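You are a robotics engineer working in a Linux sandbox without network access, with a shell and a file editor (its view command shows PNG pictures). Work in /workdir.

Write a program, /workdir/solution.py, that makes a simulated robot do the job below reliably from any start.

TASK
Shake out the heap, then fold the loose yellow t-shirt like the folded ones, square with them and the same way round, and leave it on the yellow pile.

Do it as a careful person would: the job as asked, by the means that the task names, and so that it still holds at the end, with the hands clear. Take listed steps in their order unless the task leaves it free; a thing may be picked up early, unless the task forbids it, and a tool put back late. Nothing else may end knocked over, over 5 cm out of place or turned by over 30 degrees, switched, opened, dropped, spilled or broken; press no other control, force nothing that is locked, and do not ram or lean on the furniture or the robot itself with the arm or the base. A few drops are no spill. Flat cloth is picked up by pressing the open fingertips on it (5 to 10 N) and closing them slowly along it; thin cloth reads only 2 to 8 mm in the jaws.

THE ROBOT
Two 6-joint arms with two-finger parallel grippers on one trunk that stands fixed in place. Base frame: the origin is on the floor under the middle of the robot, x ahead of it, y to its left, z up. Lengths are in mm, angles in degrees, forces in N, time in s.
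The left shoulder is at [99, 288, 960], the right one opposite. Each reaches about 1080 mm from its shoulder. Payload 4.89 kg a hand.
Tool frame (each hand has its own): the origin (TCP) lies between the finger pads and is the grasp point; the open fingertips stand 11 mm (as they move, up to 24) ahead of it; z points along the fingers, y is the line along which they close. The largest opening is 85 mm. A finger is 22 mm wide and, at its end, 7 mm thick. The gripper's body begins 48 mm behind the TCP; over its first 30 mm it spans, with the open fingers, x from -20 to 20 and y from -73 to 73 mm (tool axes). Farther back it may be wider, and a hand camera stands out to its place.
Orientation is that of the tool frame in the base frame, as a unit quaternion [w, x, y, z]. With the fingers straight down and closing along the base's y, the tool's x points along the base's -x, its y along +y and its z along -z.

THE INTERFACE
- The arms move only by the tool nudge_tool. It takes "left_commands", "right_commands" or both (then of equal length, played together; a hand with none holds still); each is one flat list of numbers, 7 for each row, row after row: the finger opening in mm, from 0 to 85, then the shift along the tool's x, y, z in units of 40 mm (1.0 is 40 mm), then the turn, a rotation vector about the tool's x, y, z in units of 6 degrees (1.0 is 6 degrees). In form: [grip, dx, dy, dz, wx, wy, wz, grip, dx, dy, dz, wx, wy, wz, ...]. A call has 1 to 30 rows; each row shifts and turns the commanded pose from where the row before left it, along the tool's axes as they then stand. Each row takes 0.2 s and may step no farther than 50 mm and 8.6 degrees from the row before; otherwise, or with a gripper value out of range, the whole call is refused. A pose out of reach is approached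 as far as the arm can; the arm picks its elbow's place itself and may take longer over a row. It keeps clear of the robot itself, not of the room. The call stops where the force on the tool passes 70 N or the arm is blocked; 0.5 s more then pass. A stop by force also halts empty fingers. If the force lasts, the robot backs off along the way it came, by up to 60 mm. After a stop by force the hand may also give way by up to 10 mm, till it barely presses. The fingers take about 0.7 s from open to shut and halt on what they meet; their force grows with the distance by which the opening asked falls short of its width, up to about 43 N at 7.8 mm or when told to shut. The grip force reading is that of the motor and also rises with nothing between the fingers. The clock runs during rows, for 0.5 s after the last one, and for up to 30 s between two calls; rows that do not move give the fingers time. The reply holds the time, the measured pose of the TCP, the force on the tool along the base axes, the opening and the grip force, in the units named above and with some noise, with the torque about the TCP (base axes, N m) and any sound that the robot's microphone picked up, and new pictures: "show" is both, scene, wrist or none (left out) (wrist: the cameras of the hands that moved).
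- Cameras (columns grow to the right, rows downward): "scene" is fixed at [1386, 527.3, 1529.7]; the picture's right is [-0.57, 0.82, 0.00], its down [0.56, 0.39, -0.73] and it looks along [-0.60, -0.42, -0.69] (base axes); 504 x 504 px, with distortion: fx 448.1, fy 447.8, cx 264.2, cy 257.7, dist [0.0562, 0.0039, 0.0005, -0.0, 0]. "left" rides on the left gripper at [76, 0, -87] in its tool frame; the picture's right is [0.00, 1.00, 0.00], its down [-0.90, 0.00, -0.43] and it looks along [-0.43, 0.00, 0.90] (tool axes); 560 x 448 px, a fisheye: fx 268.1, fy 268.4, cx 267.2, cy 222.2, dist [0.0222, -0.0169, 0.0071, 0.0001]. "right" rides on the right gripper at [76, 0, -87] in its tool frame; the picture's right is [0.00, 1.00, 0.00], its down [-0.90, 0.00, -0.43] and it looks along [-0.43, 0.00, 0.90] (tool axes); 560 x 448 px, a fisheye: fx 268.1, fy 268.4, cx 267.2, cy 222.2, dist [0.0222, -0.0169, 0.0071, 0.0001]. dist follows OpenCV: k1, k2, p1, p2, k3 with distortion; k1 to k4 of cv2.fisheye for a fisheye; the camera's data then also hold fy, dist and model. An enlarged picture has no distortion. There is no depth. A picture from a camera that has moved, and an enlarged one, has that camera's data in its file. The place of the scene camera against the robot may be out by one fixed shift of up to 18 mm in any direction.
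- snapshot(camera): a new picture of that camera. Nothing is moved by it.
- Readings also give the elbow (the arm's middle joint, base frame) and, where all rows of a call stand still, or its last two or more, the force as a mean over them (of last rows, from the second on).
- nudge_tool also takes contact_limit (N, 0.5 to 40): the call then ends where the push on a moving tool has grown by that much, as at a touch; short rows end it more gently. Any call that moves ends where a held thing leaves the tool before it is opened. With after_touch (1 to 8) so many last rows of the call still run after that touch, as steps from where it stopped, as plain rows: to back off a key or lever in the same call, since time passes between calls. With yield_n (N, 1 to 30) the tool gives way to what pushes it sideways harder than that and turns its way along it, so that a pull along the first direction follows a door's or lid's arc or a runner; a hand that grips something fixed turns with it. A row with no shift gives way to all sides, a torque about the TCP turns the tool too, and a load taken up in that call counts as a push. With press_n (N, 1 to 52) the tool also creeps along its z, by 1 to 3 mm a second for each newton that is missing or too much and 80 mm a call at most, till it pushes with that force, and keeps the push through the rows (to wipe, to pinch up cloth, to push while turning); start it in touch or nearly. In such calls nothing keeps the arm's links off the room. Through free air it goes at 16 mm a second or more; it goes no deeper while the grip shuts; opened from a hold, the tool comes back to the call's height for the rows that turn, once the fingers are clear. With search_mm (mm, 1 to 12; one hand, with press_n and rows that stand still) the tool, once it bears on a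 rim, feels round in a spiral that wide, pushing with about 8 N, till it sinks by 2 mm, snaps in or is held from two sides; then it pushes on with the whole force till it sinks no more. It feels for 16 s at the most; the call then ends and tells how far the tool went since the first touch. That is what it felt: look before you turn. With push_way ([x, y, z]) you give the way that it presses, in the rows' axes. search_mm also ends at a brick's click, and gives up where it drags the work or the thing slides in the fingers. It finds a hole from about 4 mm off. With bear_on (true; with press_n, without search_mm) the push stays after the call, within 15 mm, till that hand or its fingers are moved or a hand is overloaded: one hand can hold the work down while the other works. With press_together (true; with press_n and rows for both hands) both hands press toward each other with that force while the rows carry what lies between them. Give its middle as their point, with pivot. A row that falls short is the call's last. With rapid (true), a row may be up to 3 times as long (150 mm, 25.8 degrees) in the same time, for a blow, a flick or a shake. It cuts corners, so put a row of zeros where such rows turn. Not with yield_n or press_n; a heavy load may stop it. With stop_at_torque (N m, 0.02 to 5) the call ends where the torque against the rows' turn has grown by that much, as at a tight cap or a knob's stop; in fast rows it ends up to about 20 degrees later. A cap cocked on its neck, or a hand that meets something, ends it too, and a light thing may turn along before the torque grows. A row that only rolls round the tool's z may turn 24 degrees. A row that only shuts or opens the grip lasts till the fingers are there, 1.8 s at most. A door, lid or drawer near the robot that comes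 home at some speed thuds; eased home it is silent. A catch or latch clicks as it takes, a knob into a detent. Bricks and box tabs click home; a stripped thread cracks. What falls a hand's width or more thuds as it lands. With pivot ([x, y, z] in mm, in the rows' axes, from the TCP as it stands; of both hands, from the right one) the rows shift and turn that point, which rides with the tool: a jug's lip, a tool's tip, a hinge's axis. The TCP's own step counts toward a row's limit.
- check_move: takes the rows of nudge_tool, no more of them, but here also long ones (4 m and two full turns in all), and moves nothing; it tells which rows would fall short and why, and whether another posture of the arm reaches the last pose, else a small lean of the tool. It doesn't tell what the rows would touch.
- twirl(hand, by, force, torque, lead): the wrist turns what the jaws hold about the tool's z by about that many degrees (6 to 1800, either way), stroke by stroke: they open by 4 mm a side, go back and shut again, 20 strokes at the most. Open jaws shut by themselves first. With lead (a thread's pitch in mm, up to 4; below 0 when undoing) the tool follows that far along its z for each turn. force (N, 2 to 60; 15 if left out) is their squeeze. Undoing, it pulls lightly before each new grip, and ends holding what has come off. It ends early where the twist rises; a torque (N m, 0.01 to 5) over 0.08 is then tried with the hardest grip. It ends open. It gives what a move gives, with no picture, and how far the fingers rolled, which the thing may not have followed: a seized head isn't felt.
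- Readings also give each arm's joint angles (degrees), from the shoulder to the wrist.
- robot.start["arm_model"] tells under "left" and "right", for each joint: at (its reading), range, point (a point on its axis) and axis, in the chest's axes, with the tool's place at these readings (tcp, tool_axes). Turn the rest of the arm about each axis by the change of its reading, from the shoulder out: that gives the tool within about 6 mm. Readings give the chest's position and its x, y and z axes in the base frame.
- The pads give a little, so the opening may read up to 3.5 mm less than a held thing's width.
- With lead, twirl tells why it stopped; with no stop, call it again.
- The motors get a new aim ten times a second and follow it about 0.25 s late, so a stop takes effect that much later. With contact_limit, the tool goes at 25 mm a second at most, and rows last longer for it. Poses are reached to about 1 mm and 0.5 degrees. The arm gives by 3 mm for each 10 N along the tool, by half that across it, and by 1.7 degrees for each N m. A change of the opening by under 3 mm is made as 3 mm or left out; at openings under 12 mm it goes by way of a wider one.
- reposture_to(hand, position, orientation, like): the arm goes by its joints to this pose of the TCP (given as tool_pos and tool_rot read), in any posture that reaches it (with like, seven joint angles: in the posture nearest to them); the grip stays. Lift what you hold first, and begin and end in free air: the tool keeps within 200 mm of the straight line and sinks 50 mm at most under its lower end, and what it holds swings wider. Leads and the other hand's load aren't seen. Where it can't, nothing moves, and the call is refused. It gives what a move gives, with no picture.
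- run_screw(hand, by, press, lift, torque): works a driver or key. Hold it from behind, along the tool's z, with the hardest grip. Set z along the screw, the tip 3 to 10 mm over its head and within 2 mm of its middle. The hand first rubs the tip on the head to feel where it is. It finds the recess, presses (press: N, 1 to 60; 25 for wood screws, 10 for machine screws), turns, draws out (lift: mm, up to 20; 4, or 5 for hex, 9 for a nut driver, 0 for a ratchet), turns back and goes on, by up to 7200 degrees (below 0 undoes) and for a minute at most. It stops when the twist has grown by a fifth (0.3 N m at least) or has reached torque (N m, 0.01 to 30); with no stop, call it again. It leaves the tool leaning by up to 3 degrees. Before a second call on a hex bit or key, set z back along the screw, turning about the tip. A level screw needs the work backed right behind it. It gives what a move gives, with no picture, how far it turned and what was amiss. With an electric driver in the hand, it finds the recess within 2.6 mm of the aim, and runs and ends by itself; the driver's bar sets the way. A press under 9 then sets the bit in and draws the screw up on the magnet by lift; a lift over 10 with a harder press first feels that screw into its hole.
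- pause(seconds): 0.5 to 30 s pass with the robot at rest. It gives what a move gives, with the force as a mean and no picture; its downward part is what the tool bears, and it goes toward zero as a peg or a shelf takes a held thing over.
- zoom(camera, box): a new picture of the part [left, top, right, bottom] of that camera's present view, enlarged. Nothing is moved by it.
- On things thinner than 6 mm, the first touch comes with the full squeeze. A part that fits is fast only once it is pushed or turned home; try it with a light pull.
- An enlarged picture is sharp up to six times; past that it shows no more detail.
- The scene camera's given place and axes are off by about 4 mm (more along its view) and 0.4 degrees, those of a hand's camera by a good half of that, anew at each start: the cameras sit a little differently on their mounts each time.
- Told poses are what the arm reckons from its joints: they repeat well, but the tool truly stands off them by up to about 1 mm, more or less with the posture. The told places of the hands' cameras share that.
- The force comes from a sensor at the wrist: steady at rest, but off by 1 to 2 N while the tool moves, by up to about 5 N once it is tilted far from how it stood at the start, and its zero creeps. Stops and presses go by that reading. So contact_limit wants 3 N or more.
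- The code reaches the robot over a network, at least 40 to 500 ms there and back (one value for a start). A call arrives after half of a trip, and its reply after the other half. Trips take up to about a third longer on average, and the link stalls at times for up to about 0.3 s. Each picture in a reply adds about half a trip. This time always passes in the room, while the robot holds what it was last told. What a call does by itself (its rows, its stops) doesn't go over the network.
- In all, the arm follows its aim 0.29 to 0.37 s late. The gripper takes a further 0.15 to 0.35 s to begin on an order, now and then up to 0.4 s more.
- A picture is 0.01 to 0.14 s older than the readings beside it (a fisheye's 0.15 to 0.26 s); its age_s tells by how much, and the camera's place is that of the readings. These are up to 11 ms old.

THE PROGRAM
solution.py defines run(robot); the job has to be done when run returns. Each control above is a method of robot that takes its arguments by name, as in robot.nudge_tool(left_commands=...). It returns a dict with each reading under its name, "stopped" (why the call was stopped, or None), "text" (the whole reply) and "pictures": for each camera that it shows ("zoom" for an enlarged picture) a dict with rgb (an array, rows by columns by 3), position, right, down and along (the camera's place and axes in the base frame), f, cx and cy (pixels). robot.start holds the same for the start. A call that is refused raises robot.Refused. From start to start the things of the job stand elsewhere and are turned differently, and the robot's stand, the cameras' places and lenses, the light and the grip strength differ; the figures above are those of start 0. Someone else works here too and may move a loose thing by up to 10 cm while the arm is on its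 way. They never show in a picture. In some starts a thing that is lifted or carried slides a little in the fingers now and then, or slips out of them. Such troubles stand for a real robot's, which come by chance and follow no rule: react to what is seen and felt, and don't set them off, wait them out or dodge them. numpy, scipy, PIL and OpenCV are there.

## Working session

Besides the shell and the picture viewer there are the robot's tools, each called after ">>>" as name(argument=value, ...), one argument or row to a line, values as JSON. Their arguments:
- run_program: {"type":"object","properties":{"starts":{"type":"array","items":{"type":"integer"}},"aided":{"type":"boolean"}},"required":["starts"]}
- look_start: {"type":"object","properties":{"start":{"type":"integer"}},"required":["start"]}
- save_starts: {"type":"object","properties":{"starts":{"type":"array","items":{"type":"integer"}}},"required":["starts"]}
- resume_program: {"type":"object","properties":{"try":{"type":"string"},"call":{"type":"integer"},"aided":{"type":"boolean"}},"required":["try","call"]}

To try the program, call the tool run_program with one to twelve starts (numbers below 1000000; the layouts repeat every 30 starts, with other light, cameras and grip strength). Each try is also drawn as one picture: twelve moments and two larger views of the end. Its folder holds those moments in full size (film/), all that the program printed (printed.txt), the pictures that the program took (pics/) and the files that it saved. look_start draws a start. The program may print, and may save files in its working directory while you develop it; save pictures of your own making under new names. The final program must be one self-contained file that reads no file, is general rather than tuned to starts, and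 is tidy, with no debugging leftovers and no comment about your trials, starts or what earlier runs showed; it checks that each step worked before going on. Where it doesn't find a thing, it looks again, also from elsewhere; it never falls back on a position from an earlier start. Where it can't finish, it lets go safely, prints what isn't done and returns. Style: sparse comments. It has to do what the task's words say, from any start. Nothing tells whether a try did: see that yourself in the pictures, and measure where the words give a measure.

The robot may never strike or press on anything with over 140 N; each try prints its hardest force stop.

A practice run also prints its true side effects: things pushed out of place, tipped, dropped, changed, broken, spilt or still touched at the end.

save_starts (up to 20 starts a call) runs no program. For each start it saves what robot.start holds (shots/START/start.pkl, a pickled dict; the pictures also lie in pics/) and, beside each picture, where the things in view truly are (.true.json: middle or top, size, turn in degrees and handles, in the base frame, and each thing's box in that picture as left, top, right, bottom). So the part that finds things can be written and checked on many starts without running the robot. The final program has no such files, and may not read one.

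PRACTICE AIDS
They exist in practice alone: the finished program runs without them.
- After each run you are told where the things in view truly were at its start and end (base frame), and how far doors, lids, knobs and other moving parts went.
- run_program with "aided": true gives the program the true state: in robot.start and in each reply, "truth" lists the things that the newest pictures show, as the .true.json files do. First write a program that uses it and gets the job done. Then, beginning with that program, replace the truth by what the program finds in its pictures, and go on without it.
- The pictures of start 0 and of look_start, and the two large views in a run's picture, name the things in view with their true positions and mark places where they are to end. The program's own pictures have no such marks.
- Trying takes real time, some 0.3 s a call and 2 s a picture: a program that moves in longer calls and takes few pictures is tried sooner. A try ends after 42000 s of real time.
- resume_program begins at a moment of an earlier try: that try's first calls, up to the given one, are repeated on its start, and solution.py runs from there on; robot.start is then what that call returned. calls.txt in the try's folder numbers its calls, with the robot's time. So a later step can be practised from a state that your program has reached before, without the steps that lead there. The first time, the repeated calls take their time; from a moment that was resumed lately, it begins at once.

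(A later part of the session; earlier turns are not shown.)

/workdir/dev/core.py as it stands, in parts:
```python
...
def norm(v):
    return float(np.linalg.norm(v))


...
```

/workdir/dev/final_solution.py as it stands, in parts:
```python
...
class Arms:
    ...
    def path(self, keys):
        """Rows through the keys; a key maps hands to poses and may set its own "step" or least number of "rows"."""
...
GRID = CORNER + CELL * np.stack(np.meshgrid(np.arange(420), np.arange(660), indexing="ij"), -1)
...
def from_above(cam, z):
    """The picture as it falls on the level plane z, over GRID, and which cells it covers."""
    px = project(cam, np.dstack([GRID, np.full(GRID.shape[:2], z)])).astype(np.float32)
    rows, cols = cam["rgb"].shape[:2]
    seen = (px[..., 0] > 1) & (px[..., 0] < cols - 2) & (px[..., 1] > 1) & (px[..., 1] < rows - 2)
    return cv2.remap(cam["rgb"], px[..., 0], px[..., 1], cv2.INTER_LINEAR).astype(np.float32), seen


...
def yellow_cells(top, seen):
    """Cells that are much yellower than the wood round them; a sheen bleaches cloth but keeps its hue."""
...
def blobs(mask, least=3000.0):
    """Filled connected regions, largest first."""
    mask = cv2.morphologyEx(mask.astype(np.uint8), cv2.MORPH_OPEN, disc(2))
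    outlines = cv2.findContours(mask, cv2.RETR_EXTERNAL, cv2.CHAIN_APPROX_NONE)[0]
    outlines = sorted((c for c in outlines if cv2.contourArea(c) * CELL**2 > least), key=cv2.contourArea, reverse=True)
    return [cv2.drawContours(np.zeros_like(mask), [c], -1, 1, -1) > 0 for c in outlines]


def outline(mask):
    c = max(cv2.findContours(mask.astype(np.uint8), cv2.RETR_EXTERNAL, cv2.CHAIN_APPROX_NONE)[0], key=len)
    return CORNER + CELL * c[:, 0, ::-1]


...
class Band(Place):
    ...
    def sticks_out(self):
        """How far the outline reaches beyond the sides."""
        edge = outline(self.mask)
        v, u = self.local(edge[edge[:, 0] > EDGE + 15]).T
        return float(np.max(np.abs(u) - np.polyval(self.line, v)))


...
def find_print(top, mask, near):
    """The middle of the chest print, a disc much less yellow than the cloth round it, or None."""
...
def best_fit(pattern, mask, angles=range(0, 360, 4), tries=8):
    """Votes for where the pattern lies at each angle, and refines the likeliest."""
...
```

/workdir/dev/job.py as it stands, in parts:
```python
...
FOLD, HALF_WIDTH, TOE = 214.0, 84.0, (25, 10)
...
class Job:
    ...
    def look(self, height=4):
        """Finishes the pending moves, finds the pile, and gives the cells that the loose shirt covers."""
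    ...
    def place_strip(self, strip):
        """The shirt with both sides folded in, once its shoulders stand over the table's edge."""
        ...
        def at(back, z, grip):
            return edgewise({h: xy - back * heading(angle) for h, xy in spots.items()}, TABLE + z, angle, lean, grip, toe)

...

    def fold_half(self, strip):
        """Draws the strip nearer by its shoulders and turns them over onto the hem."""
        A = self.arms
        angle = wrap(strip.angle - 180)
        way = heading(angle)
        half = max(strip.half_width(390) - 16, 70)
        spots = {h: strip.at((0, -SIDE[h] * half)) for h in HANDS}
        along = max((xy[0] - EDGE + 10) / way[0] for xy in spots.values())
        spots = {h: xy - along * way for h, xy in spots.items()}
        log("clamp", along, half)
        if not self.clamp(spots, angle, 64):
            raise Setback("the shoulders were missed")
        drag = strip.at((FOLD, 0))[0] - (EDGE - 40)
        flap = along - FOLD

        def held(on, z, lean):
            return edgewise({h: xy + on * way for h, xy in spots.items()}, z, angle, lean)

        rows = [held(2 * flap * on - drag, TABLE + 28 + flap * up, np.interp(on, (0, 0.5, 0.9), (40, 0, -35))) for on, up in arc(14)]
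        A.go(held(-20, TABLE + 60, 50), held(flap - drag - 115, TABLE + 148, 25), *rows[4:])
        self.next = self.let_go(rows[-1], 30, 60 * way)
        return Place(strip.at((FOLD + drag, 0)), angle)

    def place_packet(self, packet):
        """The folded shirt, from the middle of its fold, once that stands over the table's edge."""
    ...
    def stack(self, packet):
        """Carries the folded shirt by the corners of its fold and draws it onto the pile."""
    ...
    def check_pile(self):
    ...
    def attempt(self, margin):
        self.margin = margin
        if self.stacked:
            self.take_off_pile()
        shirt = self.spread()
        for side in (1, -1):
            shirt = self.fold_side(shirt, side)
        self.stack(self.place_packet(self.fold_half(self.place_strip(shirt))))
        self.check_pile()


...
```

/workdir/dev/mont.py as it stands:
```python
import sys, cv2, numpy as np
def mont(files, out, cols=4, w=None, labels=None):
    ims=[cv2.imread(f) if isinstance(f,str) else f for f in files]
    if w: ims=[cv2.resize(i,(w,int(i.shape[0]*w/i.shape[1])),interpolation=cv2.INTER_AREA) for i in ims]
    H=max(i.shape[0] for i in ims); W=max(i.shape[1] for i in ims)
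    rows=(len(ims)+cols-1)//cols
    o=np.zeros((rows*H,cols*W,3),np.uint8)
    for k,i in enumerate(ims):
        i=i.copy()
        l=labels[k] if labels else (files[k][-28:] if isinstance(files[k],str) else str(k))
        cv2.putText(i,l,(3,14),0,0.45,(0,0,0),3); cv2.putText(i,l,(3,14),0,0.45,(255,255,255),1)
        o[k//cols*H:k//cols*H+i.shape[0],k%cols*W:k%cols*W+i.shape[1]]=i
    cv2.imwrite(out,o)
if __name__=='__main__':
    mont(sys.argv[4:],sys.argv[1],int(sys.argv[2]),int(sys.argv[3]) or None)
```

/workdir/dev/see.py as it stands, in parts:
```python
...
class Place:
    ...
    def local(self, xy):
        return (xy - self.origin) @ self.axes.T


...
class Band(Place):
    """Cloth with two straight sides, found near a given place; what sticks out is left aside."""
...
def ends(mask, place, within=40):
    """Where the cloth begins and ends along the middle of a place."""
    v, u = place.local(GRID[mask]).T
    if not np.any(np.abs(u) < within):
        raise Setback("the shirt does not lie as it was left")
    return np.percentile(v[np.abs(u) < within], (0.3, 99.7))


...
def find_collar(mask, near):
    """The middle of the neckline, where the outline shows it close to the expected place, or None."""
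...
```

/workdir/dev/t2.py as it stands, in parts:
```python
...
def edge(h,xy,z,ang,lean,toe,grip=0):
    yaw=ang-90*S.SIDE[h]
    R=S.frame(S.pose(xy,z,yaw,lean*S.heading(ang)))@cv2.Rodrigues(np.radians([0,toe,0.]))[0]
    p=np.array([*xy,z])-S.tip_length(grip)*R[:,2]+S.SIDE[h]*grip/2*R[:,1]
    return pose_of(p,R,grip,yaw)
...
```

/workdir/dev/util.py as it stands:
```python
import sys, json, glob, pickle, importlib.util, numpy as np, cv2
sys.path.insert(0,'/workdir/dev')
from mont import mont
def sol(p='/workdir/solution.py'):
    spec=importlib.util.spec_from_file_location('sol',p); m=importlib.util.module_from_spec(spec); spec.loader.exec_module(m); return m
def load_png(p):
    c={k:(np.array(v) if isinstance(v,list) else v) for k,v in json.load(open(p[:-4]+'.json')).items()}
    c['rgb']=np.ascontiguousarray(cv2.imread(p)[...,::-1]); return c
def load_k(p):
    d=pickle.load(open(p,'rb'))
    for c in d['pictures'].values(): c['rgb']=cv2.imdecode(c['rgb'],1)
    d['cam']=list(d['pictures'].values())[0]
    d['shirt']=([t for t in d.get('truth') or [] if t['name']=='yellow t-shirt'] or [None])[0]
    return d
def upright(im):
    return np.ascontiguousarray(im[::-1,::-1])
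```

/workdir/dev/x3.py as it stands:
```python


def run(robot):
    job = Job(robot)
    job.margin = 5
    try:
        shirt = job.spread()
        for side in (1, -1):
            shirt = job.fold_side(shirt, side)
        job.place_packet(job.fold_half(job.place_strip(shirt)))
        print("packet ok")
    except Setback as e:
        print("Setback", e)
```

View /workdir/view/x.png

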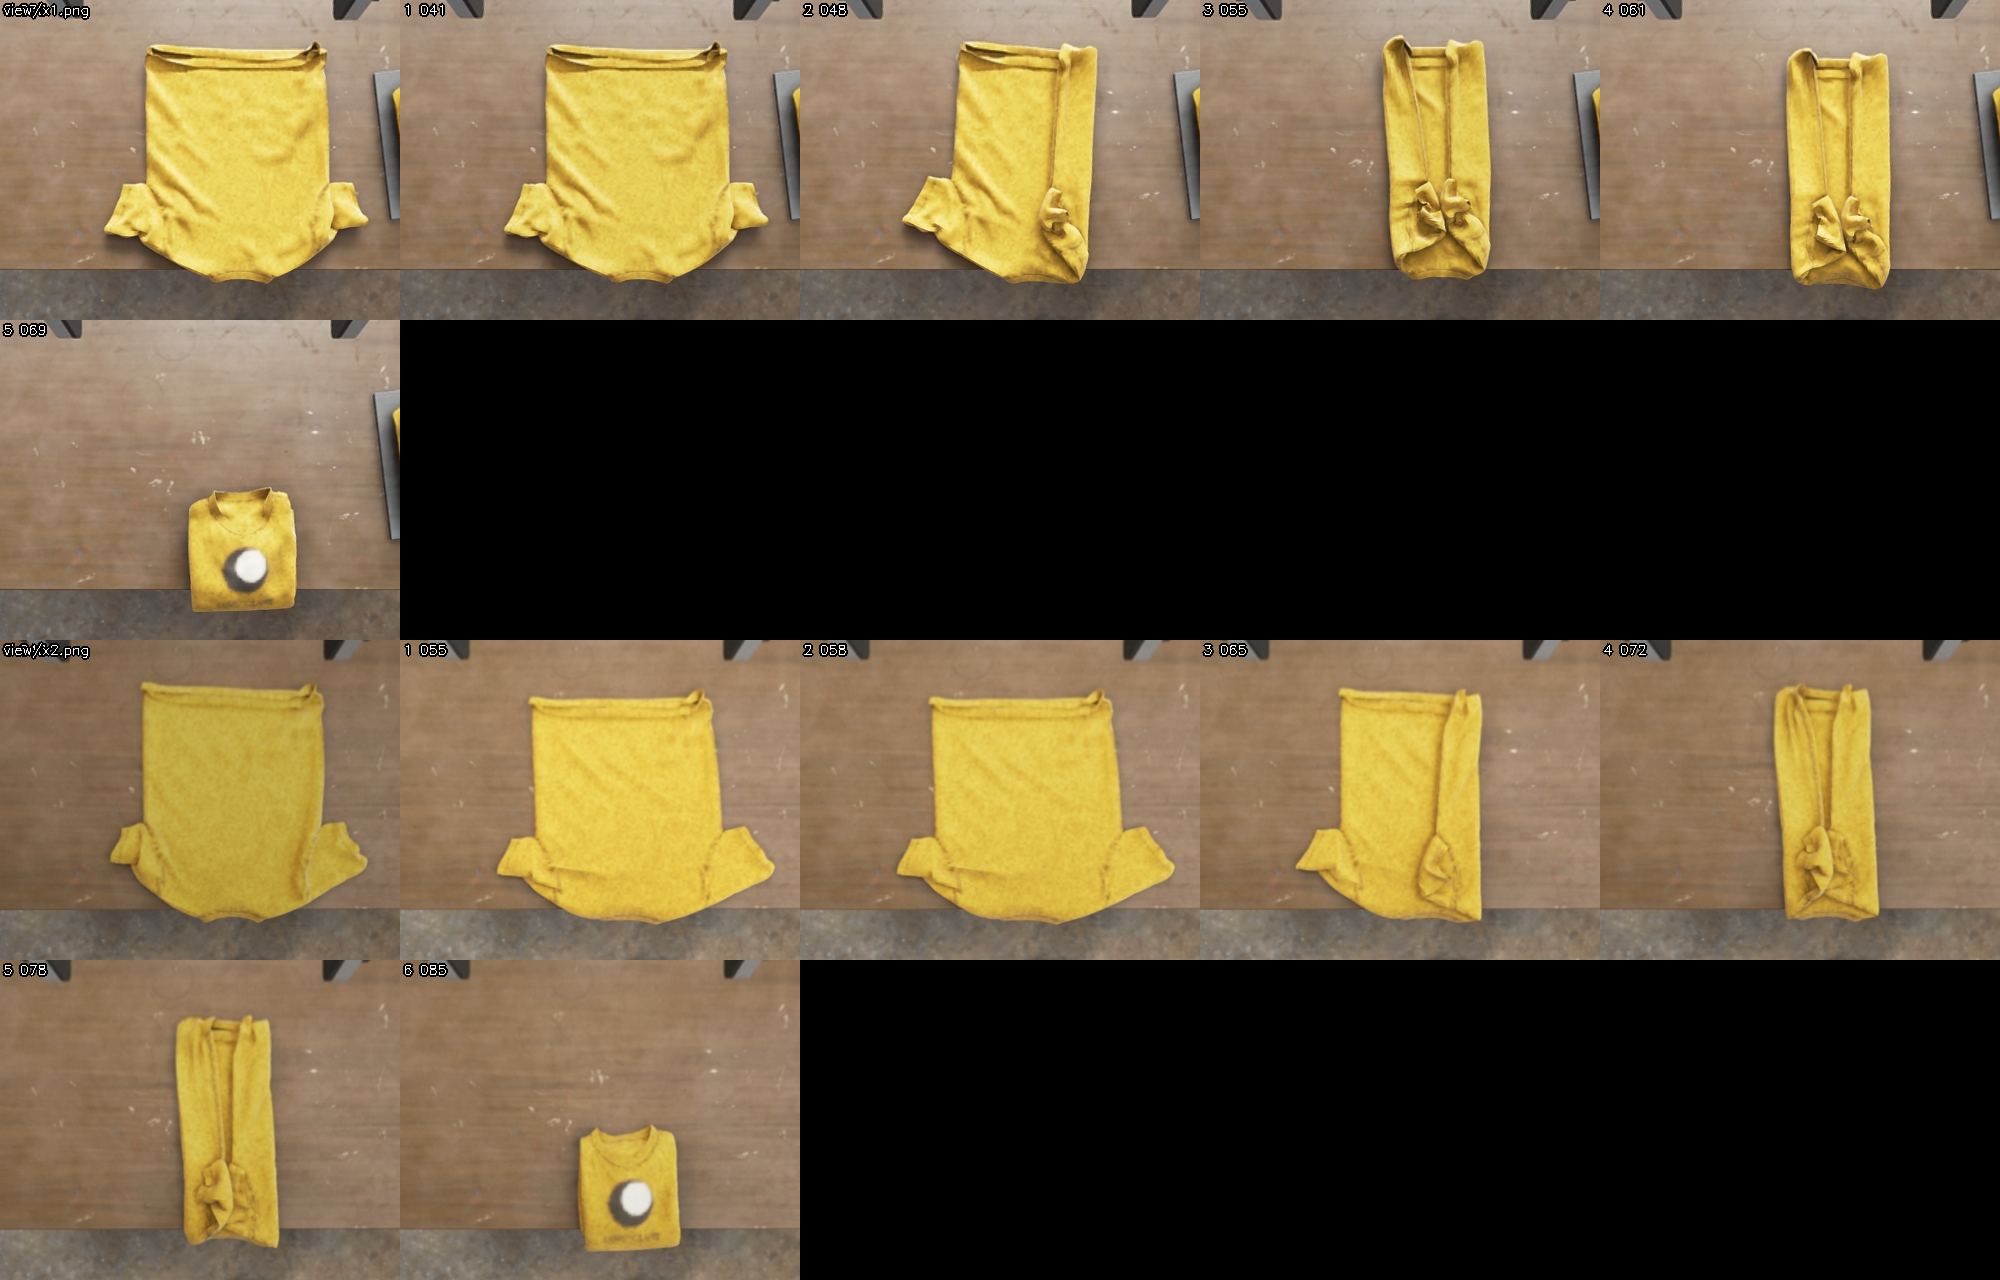

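```bash
cd /workdir; cat > dev/c5.py <<'EOF'
import glob,re,numpy as np
num=lambda s:[float(x) for x in re.findall(r'-?\d+\.?\d*',s)]
R=[]
for f in sorted(glob.glob('/workdir/runs/0[12][0-9]_start*/log.txt')):
    run=f.split('/')[-2]
    if int(run[:3])<18: continue
    hems=[];strips=[];clamp=None;cs=None;T=None;Ts=[];tag=None
    for l in open(f):
        if l.startswith('PIC'):
            tag=l.split()[2]
            if tag=='spread': strips=[];hems=[];Ts=[]
            if '[[' in l and tag!='pile':
                v=num(l[l.index('[['):]); T=np.linalg.norm((np.array(v[0:2])+v[3:5])/2-v[12:14])+max(0,742-v[14])*0.6
        if l.startswith('collar'): cs=num(l)[-1]
        if l.startswith('shirt ') and tag=='side': hems.append((num(l[l.index('hem'):])[0],cs)); Ts.append(T)
        if l.startswith('strip'): strips.append((num(l[l.index('collar'):])[0] if 'collar [' in l else None, num(l[l.index('short'):])[0]))
        if l.startswith('clamp'): clamp=num(l)[0]
        if l.startswith('packet') and clamp and hems:
            p=num(l[l.index('print'):]) if 'print' in l else [np.nan]
            print(run,'hem',hems,'T',[t and round(t) for t in Ts],'strip',strips,'clamp',clamp,'| length',num(l[l.index('length'):])[0],'print',p[:2]); clamp=None
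EOF
python dev/c5.py; grep -n "FOLD\b" dev/job_018.py dev/job_019.py dev/job_020.py dev/job.py | cut -c1-170
```

```text
018_start1 hem [(-5.23, 0.88)] T [429] strip [(418.4, 21.13), (None, 2.79)] clamp 397.26 | length 210.65 print [1.13, -15.2]
018_start10 hem [(5.63, 0.63)] T [420] strip [(417.1, 25.93), (None, 5.15)] clamp 397.61 | length 218.17 print [1.1, -1.3]
018_start15 hem [(-1.62, 0.77)] T [421] strip [(420.1, 31.54), (None, 3.4)] clamp 392.59 | length 220.78 print [1.08, -11.1]
018_start3 hem [(-4.08, 0.69)] T [418] strip [(426.7, 42.26), (None, -1.25)] clamp 392.0 | length 219.93 print [1.14, -9.9]
018_start4 hem [(-3.01, 0.77)] T [425] strip [(425.7, 39.05), (None, -0.64)] clamp 390.16 | length 230.79 print [0.99, 6.0]
018_start6 hem [(5.81, 0.87)] T [421] strip [(412.0, 26.61), (None, 6.77)] clamp 394.87 | length 210.84 print [0.98, -7.9]
018_start7 hem [(1.4, 0.59)] T [427] strip [(421.8, 35.08), (None, -1.46)] clamp 388.27 | length 213.42 print [1.17, -7.1]
018_start8 hem [(0.86, 0.66)] T [418] strip [(416.0, 43.87), (None, 8.84)] clamp 399.11 | length 219.39 print [1.07, -7.3]
019_start1 hem [(13.14, 0.64), (6.9, 0.69)] T [406, 416] strip [(419.9, 28.49), (None, 7.05)] clamp 398.34 | length 221.64 print [1.1, 0.9]
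019_start10 hem [(-0.72, 0.54), (1.41, 0.59)] T [407, 418] strip [(395.5, 7.18)] clamp 397.97 | length 211.75 print [0.96, -22.9]
019_start14 hem [(25.44, 0.69), (12.9, 0.76)] T [387, 405] strip [(421.9, 34.72), (395.9, 2.03)] clamp 395.74 | length 222.18 print [0.9, 21.3]
019_start15 hem [(20.43, 0.63), (0.08, 0.56)] T [405, 425] strip [(410.2, 17.97), (None, 3.94)] clamp 396.15 | length 224.86 print [1.08, -3.3]
019_start18 hem [(-2.9, 0.55), (0.39, 0.59)] T [410, 420] strip [(412.0, 21.57), (None, -2.37)] clamp 386.37 | length 223.27 print [0.97, -2.7]
019_start2 hem [(1.1, 0.56), (14.0, 0.7)] T [409, 424] strip [(420.0, 27.28), (None, 6.86)] clamp 395.52 | length 232.26 print [0.86, 8.3]
019_start3 hem [(-1.53, 0.55), (6.38, 0.59), (0.08, 0.2)] T [403, 409, 394] strip [(None, -10.96)] clamp 379.17 | length 211.29 print [1.03, -9.9]
019_start4 hem [(3.18, 0.7), (0.05, 0.74)] T [414, 424] strip [(424.1, 33.65), (None, -2.72)] clamp 386.08 | length 233.0 print [1.05, 12.7]
019_start5 hem [(13.11, 0.69), (1.21, 0.64)] T [408, 421] strip [(None, 25.47), (None, -2.59)] clamp 390.86 | length 225.92 print [0.95, 2.1]
019_start6 hem [(24.33, 0.79), (14.22, 0.7)] T [402, 417] strip [(429.9, 42.11), (None, 2.02)] clamp 392.25 | length 235.91 print [1.01, 14.8]
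019_start8 hem [(13.52, 0.64), (5.89, 0.68)] T [414, 427] strip [(423.1, 34.64), (None, -1.24)] clamp 392.39 | length 199.69 print [0.92, 4.3]
020_start0 hem [(0.35, 0.52), (17.36, 0.59)] T [404, 418] strip [(405.6, 20.7), (None, -3.55)] clamp 389.93 | length 219.51 print [0.45, -0.0]
020_start0 hem [(4.98, 0.77), (4.8, 0.58), (14.58, 0.57)] T [402, 413, 414] strip [(406.0, 20.0), (None, -2.11)] clamp 387.36 | length 217.16 print [0.0, 10.7]
020_start1 hem [(1.89, 0.71), (1.32, 0.63)] T [424, 432] strip [(417.8, 22.06), (None, -3.02)] clamp 390.36 | length 225.44 print [1.1, -0.8]
020_start11 hem [(9.21, 0.71), (2.25, 0.75)] T [410, 416] strip [(415.9, 33.28), (None, 0.53)] clamp 391.66 | length 213.9 print [1.04, -7.3]
020_start12 hem [(5.2, 0.41), (17.51, 0.61)] T [403, 417] strip [(405.7, 15.53), (None, 8.6), (None, -5.78)] clamp 384.78 | length 214.32 print [0.97, -9.8]
020_start13 hem [(20.31, 0.58), (10.91, 0.65)] T [404, 420] strip [(411.2, 27.42), (None, 3.66)] clamp 396.06 | length 218.57 print [1.04, -3.7]
020_start16 hem [(0.64, 0.53), (27.38, 0.56)] T [401, 417] strip [(393.0, 5.56)] clamp 397.56 | length 218.58 print [0.94, -9.3]
020_start19 hem [(8.48, 0.61), (0.99, 0.72), (-1.29, 0.56)] T [414, 425, 424] strip [(412.0, 19.88), (None, -1.85)] clamp 389.46 | length 226.89 print [1.12, 4.8]
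020_start19 hem [(17.53, 0.64), (17.28, 0.6)] T [403, 414] strip [(410.7, 20.63), (None, -0.51)] clamp 392.24 | length 222.29 print [1.12, 1.7]
020_start2 hem [(0.22, 0.53), (2.42, 0.54)] T [411, 423] strip [(None, 8.38), (None, -5.73)] clamp 384.77 | length 218.26 print [0.89, -10.9]
020_start2 hem [(6.45, 0.66), (1.38, 0.71)] T [413, 425] strip [(420.0, 27.97), (None, -4.1)] clamp 385.53 | length 219.58 print [0.92, -4.1]
020_start3 hem [(2.28, 0.74), (-3.75, 0.7)] T [410, 421] strip [(419.9, 32.05), (None, -1.92)] clamp 387.51 | length 229.1 print [1.07, 6.9]
020_start6 hem [(11.38, 0.63), (5.89, 0.65)] T [410, 425] strip [(413.5, 27.64), (None, 0.46)] clamp 392.17 | length 212.06 print [0.98, -5.5]
020_start7 hem [(8.49, 0.69), (-0.3, 0.72)] T [416, 431] strip [(413.7, 33.34), (None, 6.32)] clamp 396.83 | length 216.81 print [1.17, -4.6]
020_start9 hem [(-1.78, 0.76), (-3.19, 0.71)] T [418, 424] strip [(417.8, 33.83), (None, 2.56)] clamp 392.9 | length 219.97 print [1.09, -5.3]
020_start9 hem [(4.4, 0.71), (0.67, 0.61)] T [413, 424] strip [(419.7, 35.13), (None, -1.71)] clamp 390.58 | length 221.44 print [1.11, -4.7]
028_start39 hem [(21.25, 0.65), (15.1, 0.64)] T [397, 414] strip [(403.7, 20.84), (394.1, -0.45)] clamp 389.63 | length 205.76 print [-26.2, -4.2]
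029_start36 hem [(4.71, 0.49), (32.06, 0.53)] T [394, 405] strip [(399.4, 15.69), (None, -4.77)] clamp 388.08 | length 208.5 print [-14.8, -4.5]
dev/job_018.py:9:FOLD, HALF_WIDTH, TOE = 217.0, 87.0, (25, 10)
dev/job_018.py:476:        drag = strip.at((FOLD, 0))[0] - (EDGE - 40)
dev/job_018.py:477:        flap = along - FOLD
dev/job_018.py:485:        return Place(strip.at((FOLD + drag, 0)), angle)
dev/job_019.py:10:FOLD, HALF_WIDTH, TOE = 214.0, 84.0, (25, 10)
dev/job_019.py:466:        drag = strip.at((FOLD, 0))[0] - (EDGE - 40)
dev/job_019.py:467:        flap = along - FOLD
dev/job_019.py:475:        return Place(strip.at((FOLD + drag, 0)), angle)
dev/job_020.py:10:FOLD, HALF_WIDTH, TOE = 214.0, 84.0, (25, 10)
dev/job_020.py:471:        drag = strip.at((FOLD, 0))[0] - (EDGE - 40)
dev/job_020.py:472:        flap = along - FOLD
dev/job_020.py:480:        return Place(strip.at((FOLD + drag, 0)), angle)
dev/job.py:10:FOLD, HALF_WIDTH, TOE = 214.0, 84.0, (25, 10)
dev/job.py:495:        drag = strip.at((FOLD, 0))[0] - (EDGE - 40)
dev/job.py:496:        flap = along - FOLD
dev/job.py:504:        return Place(strip.at((FOLD + drag, 0)), angle)
```

```bash
cd /workdir; grep -n "def place_strip" -A20 dev/job.py; python - <<'EOF'
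import glob,collections
T=collections.Counter()
for f in sorted(glob.glob('/workdir/runs/0[12][0-9]_start*/log.txt')):
    run=f.split('/')[-2]
    if not 18<=int(run[:3])<=20: continue
    seq=[];out=[]
    for l in open(f):
        if l.startswith('step'): seq.append(l.split()[1][:2])
        if l.startswith('PIC') and l.split()[2]=='side' and seq: out.append(' '.join(seq)); seq=[]
    if seq: out.append(' '.join(seq)+' ...')
    print(run,' | '.join(out))
EOF
```

```text
453:    def place_strip(self, strip):
454-        """The shirt with both sides folded in, once its shoulders stand over the table's edge."""
455-        for _ in range(4):
456-            mask = self.look(8)
457-            strip = Band(mask, strip, 40, 370)
458-            strip.origin = strip.at((ends(mask, strip)[0], 0))
459-            short = (strip.origin[0] - EDGE) / -strip.axes[0][0] - 379
460-            log("strip", strip.origin, strip.angle, strip.half_width(30), strip.half_width(370), "out", strip.sticks_out(), "short", short, "collar", (lambda c: c is not None and strip.local(c))(find_collar(mask, strip)), [[round(w) for w in width_at(strip, a).values()] for a in (30, 100, 200, 300, 370)])
461-            require(74 < strip.half_width(340) < 99 and strip.sticks_out() < 20 and abs(short) < 110, "the sides do not lie straight")
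462-            if -10 < short < 8:
463-                return strip
464-            shift, press_at = (short + 10, 345 - 0.3 * short) if short > 0 else (short - 3, 100)
465-            self.slide(strip, Place(strip.at((shift, 0)), strip.angle), {"left": (press_at, 0)})
466-        raise Setback("the shirt would not slide")
467-
468-    def clamp(self, spots, angle, lean, lift=0, toe=(0, 0)):
469-        """Takes cloth that stands over the table's edge by its faces; lets go again unless both hands hold some."""
470-        A = self.arms
471-
472-        def at(back, z, grip):
473-            return edgewise({h: xy - back * heading(angle) for h, xy in spots.items()}, TABLE + z, angle, lean, grip, toe)
018_start1 tr en he
018_start10 tr en he
018_start14 tr en he
018_start15 tr en he
018_start17 tr en co tr en co sl ...
018_start2 tr en he
018_start3 tr en he
018_start4 tr en he
018_start5 tr en he
018_start6 tr en sl he
018_start7 tr en sl he
018_start8 tr en he
019_start1 tr en he
019_start10 tr en he
019_start14 tr en sl he
019_start15 tr en sl he
019_start18 tr en sl he
019_start2 tr en he
019_start3 tr en he
019_start4 tr en co sl he
019_start5 tr en he
019_start6 tr en sl he
019_start7 tr en he
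019_start8 tr en he
020_start0 tr en co sl he sm | tr tr en co tr en sl he sl he sm
020_start1 tr en he sm | tr en sl he sm
020_start11 tr en co sl he
020_start12 tr en sl he sw en co he sw en sl he sm
020_start13 tr en sl he sm
020_start16 tr en co sl he sw en co he sm
020_start19 tr en he | tr en co tr en sl he sw en sl he sm
020_start2 tr en he sm | tr tr tr en sl he
020_start3 tr en he sm
020_start6 tr en sl he sm sl he sm
020_start7 tr en he
020_start9 tr en he sl he | tr en co tr en sl he sw en sl he
```

```bash
cd /workdir; python - <<'EOF'
s=open('/workdir/dev/job.py').read()
s=s.replace('''        """The shirt with both sides folded in, once its shoulders stand over the table's edge."""
        for _ in range(4):
            mask = self.look(8)
            strip = Band(mask, strip, 40, 370)
            strip.origin = strip.at((ends(mask, strip)[0], 0))
''','''        """The shirt with both sides folded in, once its shoulders stand over the table's edge, and where to fold it."""
        length = 0
        for _ in range(4):
            mask = self.look(8)
            strip = Band(mask, strip, 40, 370)
            strip.origin = strip.at((ends(mask, strip)[0], 0))
            collar = find_collar(mask, strip)
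            if collar is not None:
                length = max(length, strip.local(collar)[0])
''')
s=s.replace('''            if -10 < short < 8:
                return strip
''','''            if -10 < short < 8:
                # A rolled hem shortens the strip; the half with the collar still needs its full length.
                return strip, FOLD + np.clip(0.6 * ((length or STRIP) - STRIP), -12, 6)
''')
s=s.replace('def fold_half(self, strip):','def fold_half(self, strip, fold):')
s=s.replace('strip.at((FOLD, 0))','strip.at((fold, 0))').replace('along - FOLD','along - fold').replace('strip.at((FOLD + drag, 0))','strip.at((fold + drag, 0))')
s=s.replace('self.fold_half(self.place_strip(shirt))','self.fold_half(*self.place_strip(shirt))')
s=s.replace('FOLD, HALF_WIDTH, TOE = 214.0, 84.0, (25, 10)','STRIP, FOLD, HALF_WIDTH, TOE = 416.0, 214.0, 84.0, (25, 10)')
open('/workdir/dev/job.py','w').write(s)
s=open('/workdir/dev/x3.py').read()
s=s.replace('job.place_packet(job.fold_half(job.place_strip(shirt)))','job.stack(job.place_packet(job.fold_half(*job.place_strip(shirt))))\n        job.check_pile()')
open('/workdir/dev/x3.py','w').write(s)
EOF
grep -n "FOLD\b\|STRIP" dev/job.py | cut -c1-150; python dev/final.py; cat dev/core.py dev/see.py dev/job.py dev/tail.py dev/x3.py > solution.py; python -c "import solution"
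```

```text
10:STRIP, FOLD, HALF_WIDTH, TOE = 416.0, 214.0, 84.0, (25, 10)
468:                return strip, FOLD + np.clip(0.6 * ((length or STRIP) - STRIP), -12, 6)
1109 lines; long: []
```

>>> resume_program(
  try="023_start39",
  call=25,
  aided=true,
)

```text
start 39: the program crashed; ended at 158 s after 33 calls; force stops 0; side effects: none; picture: runs/030_start39/film.png
truly, at the start (base frame, mm): yellow pile top [814.0, -112.0, 808.0], turned -83.0 degrees; yellow t-shirt middle [792.0, 354.0, 772.0], its own corners (two of the hem, then the upper outer ends) [[802.0, 397.0, 741.0], [821.0, 348.0, 742.0], [804.0, 241.0, 741.0], [738.0, 392.0, 741.0]], the middle of its top edge [790.0, 319.0, 783.0], 20% lying open
truly, at the end (base frame, mm): yellow pile top [814.0, -112.0, 808.0], turned -83.0 degrees; yellow t-shirt middle [807.0, -229.0, 804.0], its own corners (two of the hem, then the upper outer ends) [[878.0, -197.0, 797.0], [885.0, -239.0, 795.0], [841.0, -268.0, 801.0], [827.0, -176.0, 802.0]], the middle of its top edge [921.0, -211.0, 789.0], 27% lying open; folded yellow t-shirt middle [823.0, -226.0, 777.0], turned -82.0 degrees; folded yellow t-shirt middle [834.0, -216.0, 756.0], turned -84.0 degrees; shirt board middle [827.0, -221.0, 743.0], turned -83.0 degrees
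Traceback (most recent call last):
  File "solution.py", line 1230, in run
    job.check_pile()
    ~~~~~~~~~~~~~~^^
  File "solution.py", line 1087, in check_pile
    top, mask, edge = self.pile_outline(PILE_TOP + 14)
                      ~~~~~~~~~~~~~~~~~^^^^^^^^^^^^^^^
  File "solution.py", line 1080, in pile_outline
    top, seen = from_above(self.picture("right"), z)
                           ~~~~~~~~~~~~^^^^^^^^^
  File "solution.py", line 1189, in _picture
    cam = self.robot.start["pictures"]["scene"]
          ~~~~~~~~~~~~~~~~~~~~~~~~~~~~^^^^^^^^^
KeyError: 'scene'
```

```bash
cd /workdir; cp dev/final_023.py solution.py; grep '^strip\|^packet\|^CHECK\|^clamp' runs/030_start39/log.txt | cut -c1-160; python - <<'EOF'
import sys,glob
sys.path.insert(0,'/workdir/dev')
from util import *
S=sol('/workdir/dev/final_solution.py')
fs=sorted(glob.glob('/workdir/runs/030_start39/k*.pkl'))
a,b=load_k(fs[0])['cam'],load_k(fs[-1])['cam']; print(fs[-1])
def blob(c,z):
    top,seen=S.from_above(c,z); return top,S.blobs(S.yellow_cells(top,seen)&S.ON_TABLE&(S.GRID[...,1]<-90),20000)[0]
P=S.best_fit(S.FOLDED,blob(a,774)[1]); top,m=blob(b,802); e=P.local(S.outline(m))-(325.5,0)
print('edges',(e.min(0)+S.PILE_SIZE/2).round(),(e.max(0)-S.PILE_SIZE/2).round(),'print',(P.local(S.find_print(top,m,P.at(S.PRINT)))-S.PRINT).round(),S.Band(m,P,235,395).sticks_out())
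mont([upright(a['rgb'][...,::-1]),upright(b['rgb'][...,::-1])],'view/x.png',2,None)
EOF
```

```text
strip [999.8, 146.5] 179.68 88.48 86.16 out 3.26 short 25.82 collar [407.9, 11.9] [[87, 89], [89, 89], [88, 86], [86, 88], [87, 83]]
CHECK the sides do not lie straight ok 
strip [967.5, 142.5] 178.89 87.8 85.46 out 3.41 short -6.42 collar False [[87, 87], [87, 88], [87, 86], [84, 86], [84, 84]]
CHECK the sides do not lie straight ok 
clamp 383.94 70
CHECK the front does not lie on top ok 
packet [565.5, 149.0] -1.21 length 213.69 width 178.08 181.84 out 1.48 print [-10.3, -7.2]
CHECK the collar does not lie in the middle ok 
CHECK the folded shirt is not square ok 
/workdir/runs/030_start39/k08_end.pkl
edges [-4. -3.] [-8.  4.] print [-3. -5.] 2.553783389010789
```

View /workdir/view/x.png

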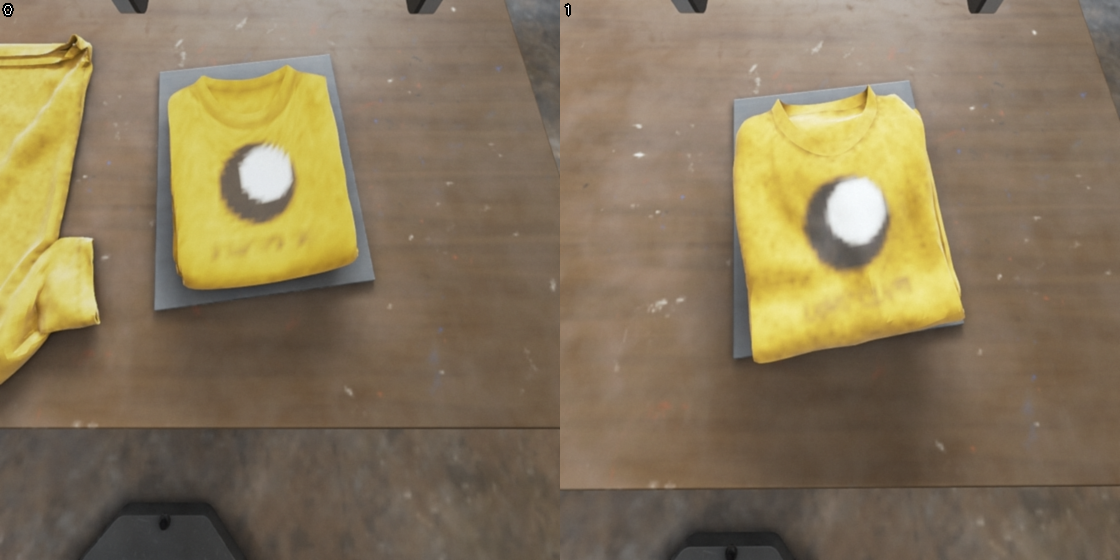

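```bash
cd /workdir; python dev/final.py; cp dev/final_solution.py solution.py; cp solution.py dev/final_031.py; cp dev/job.py dev/job_031.py; grep -n "log(\|truth\|open(" solution.py; python -c "import solution"; diff dev/final_023.py solution.py
```

```text
1109 lines; long: []
536c536
< FOLD, HALF_WIDTH, TOE = 214.0, 84.0, (25, 10)
---
> STRIP, FOLD, HALF_WIDTH, TOE = 416.0, 214.0, 84.0, (25, 10)
663a664,665
>         if any(q is None for q in grips.values()):
>             raise Setback("the shirt is out of reach")
716,717d717
<         if any(q is None for q in grips.values()):
<             raise Setback("the shirt is out of reach")
833c833,834
<         """Holds the shirt down and strokes outward over a sleeve whose end lies turned back."""
---
>         """Holds the shirt down and skims outward over a sleeve whose end lies turned back."""
>         A = self.arms
837,841c838,845
<         start = point - 56 * out
<         holder, stroker = HANDS[::side]
<         grips = {holder: pinch_pose(holder, shirt.at(mirrored((338, -110), side)), TABLE, shirt.axes[0], 36),
<                  stroker: pinch_pose(stroker, shirt.at(mirrored(start, side)), TABLE, heading(shirt.angle + side * slant), 44)}
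<         self.drag(grips, {holder: 0, stroker: mirrored((242 - start[1]) / out[1] * out, side) @ shirt.axes})
---
>         start, way = point - 56 * out, mirrored(out, side) @ shirt.axes
>         holder, hand = HANDS[::side]
>         self.reach_down({holder: pinch_pose(holder, shirt.at(mirrored((338, -110), side)), TABLE, shirt.axes[0], 36),
>                          hand: pinch_pose(hand, shirt.at(mirrored(start, side)), TABLE + 5, across(way), 44)})
>         A.go({hand: moved(A.at[hand], xy=A.at[hand][:2] + (242 - start[1]) / out[1] * way), "step": 10}, contact_limit=4)
>         # Taut cloth would cling to the fingertips as they rise.
>         slack = {**A.at, hand: moved(A.at[hand] + 6 * UP, xy=A.at[hand][:2] - 14 * way * bool(A.state["stopped"]))}
>         self.next = [slack, {h: q + 70 * UP for h, q in slack.items()}]
957c961,962
<         """The shirt with both sides folded in, once its shoulders stand over the table's edge."""
---
>         """The shirt with both sides folded in, once its shoulders stand over the table's edge, and where to fold it."""
>         length = 0
961a967,969
>             collar = find_collar(mask, strip)
>             if collar is not None:
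>                 length = max(length, strip.local(collar)[0])
965c973,974
<                 return strip
---
>                 # A rolled hem shortens the strip; the half with the collar still needs its full length.
>                 return strip, FOLD + np.clip(0.6 * ((length or STRIP) - STRIP), -12, 6)
984c993
<     def fold_half(self, strip):
---
>     def fold_half(self, strip, fold):
995,996c1004,1005
<         drag = strip.at((FOLD, 0))[0] - (EDGE - 40)
<         flap = along - FOLD
---
>         drag = strip.at((fold, 0))[0] - (EDGE - 40)
>         flap = along - fold
1004c1013
<         return Place(strip.at((FOLD + drag, 0)), angle)
---
>         return Place(strip.at((fold + drag, 0)), angle)
1085c1094
<         self.stack(self.place_packet(self.fold_half(self.place_strip(shirt))))
---
>         self.stack(self.place_packet(self.fold_half(*self.place_strip(shirt))))
```

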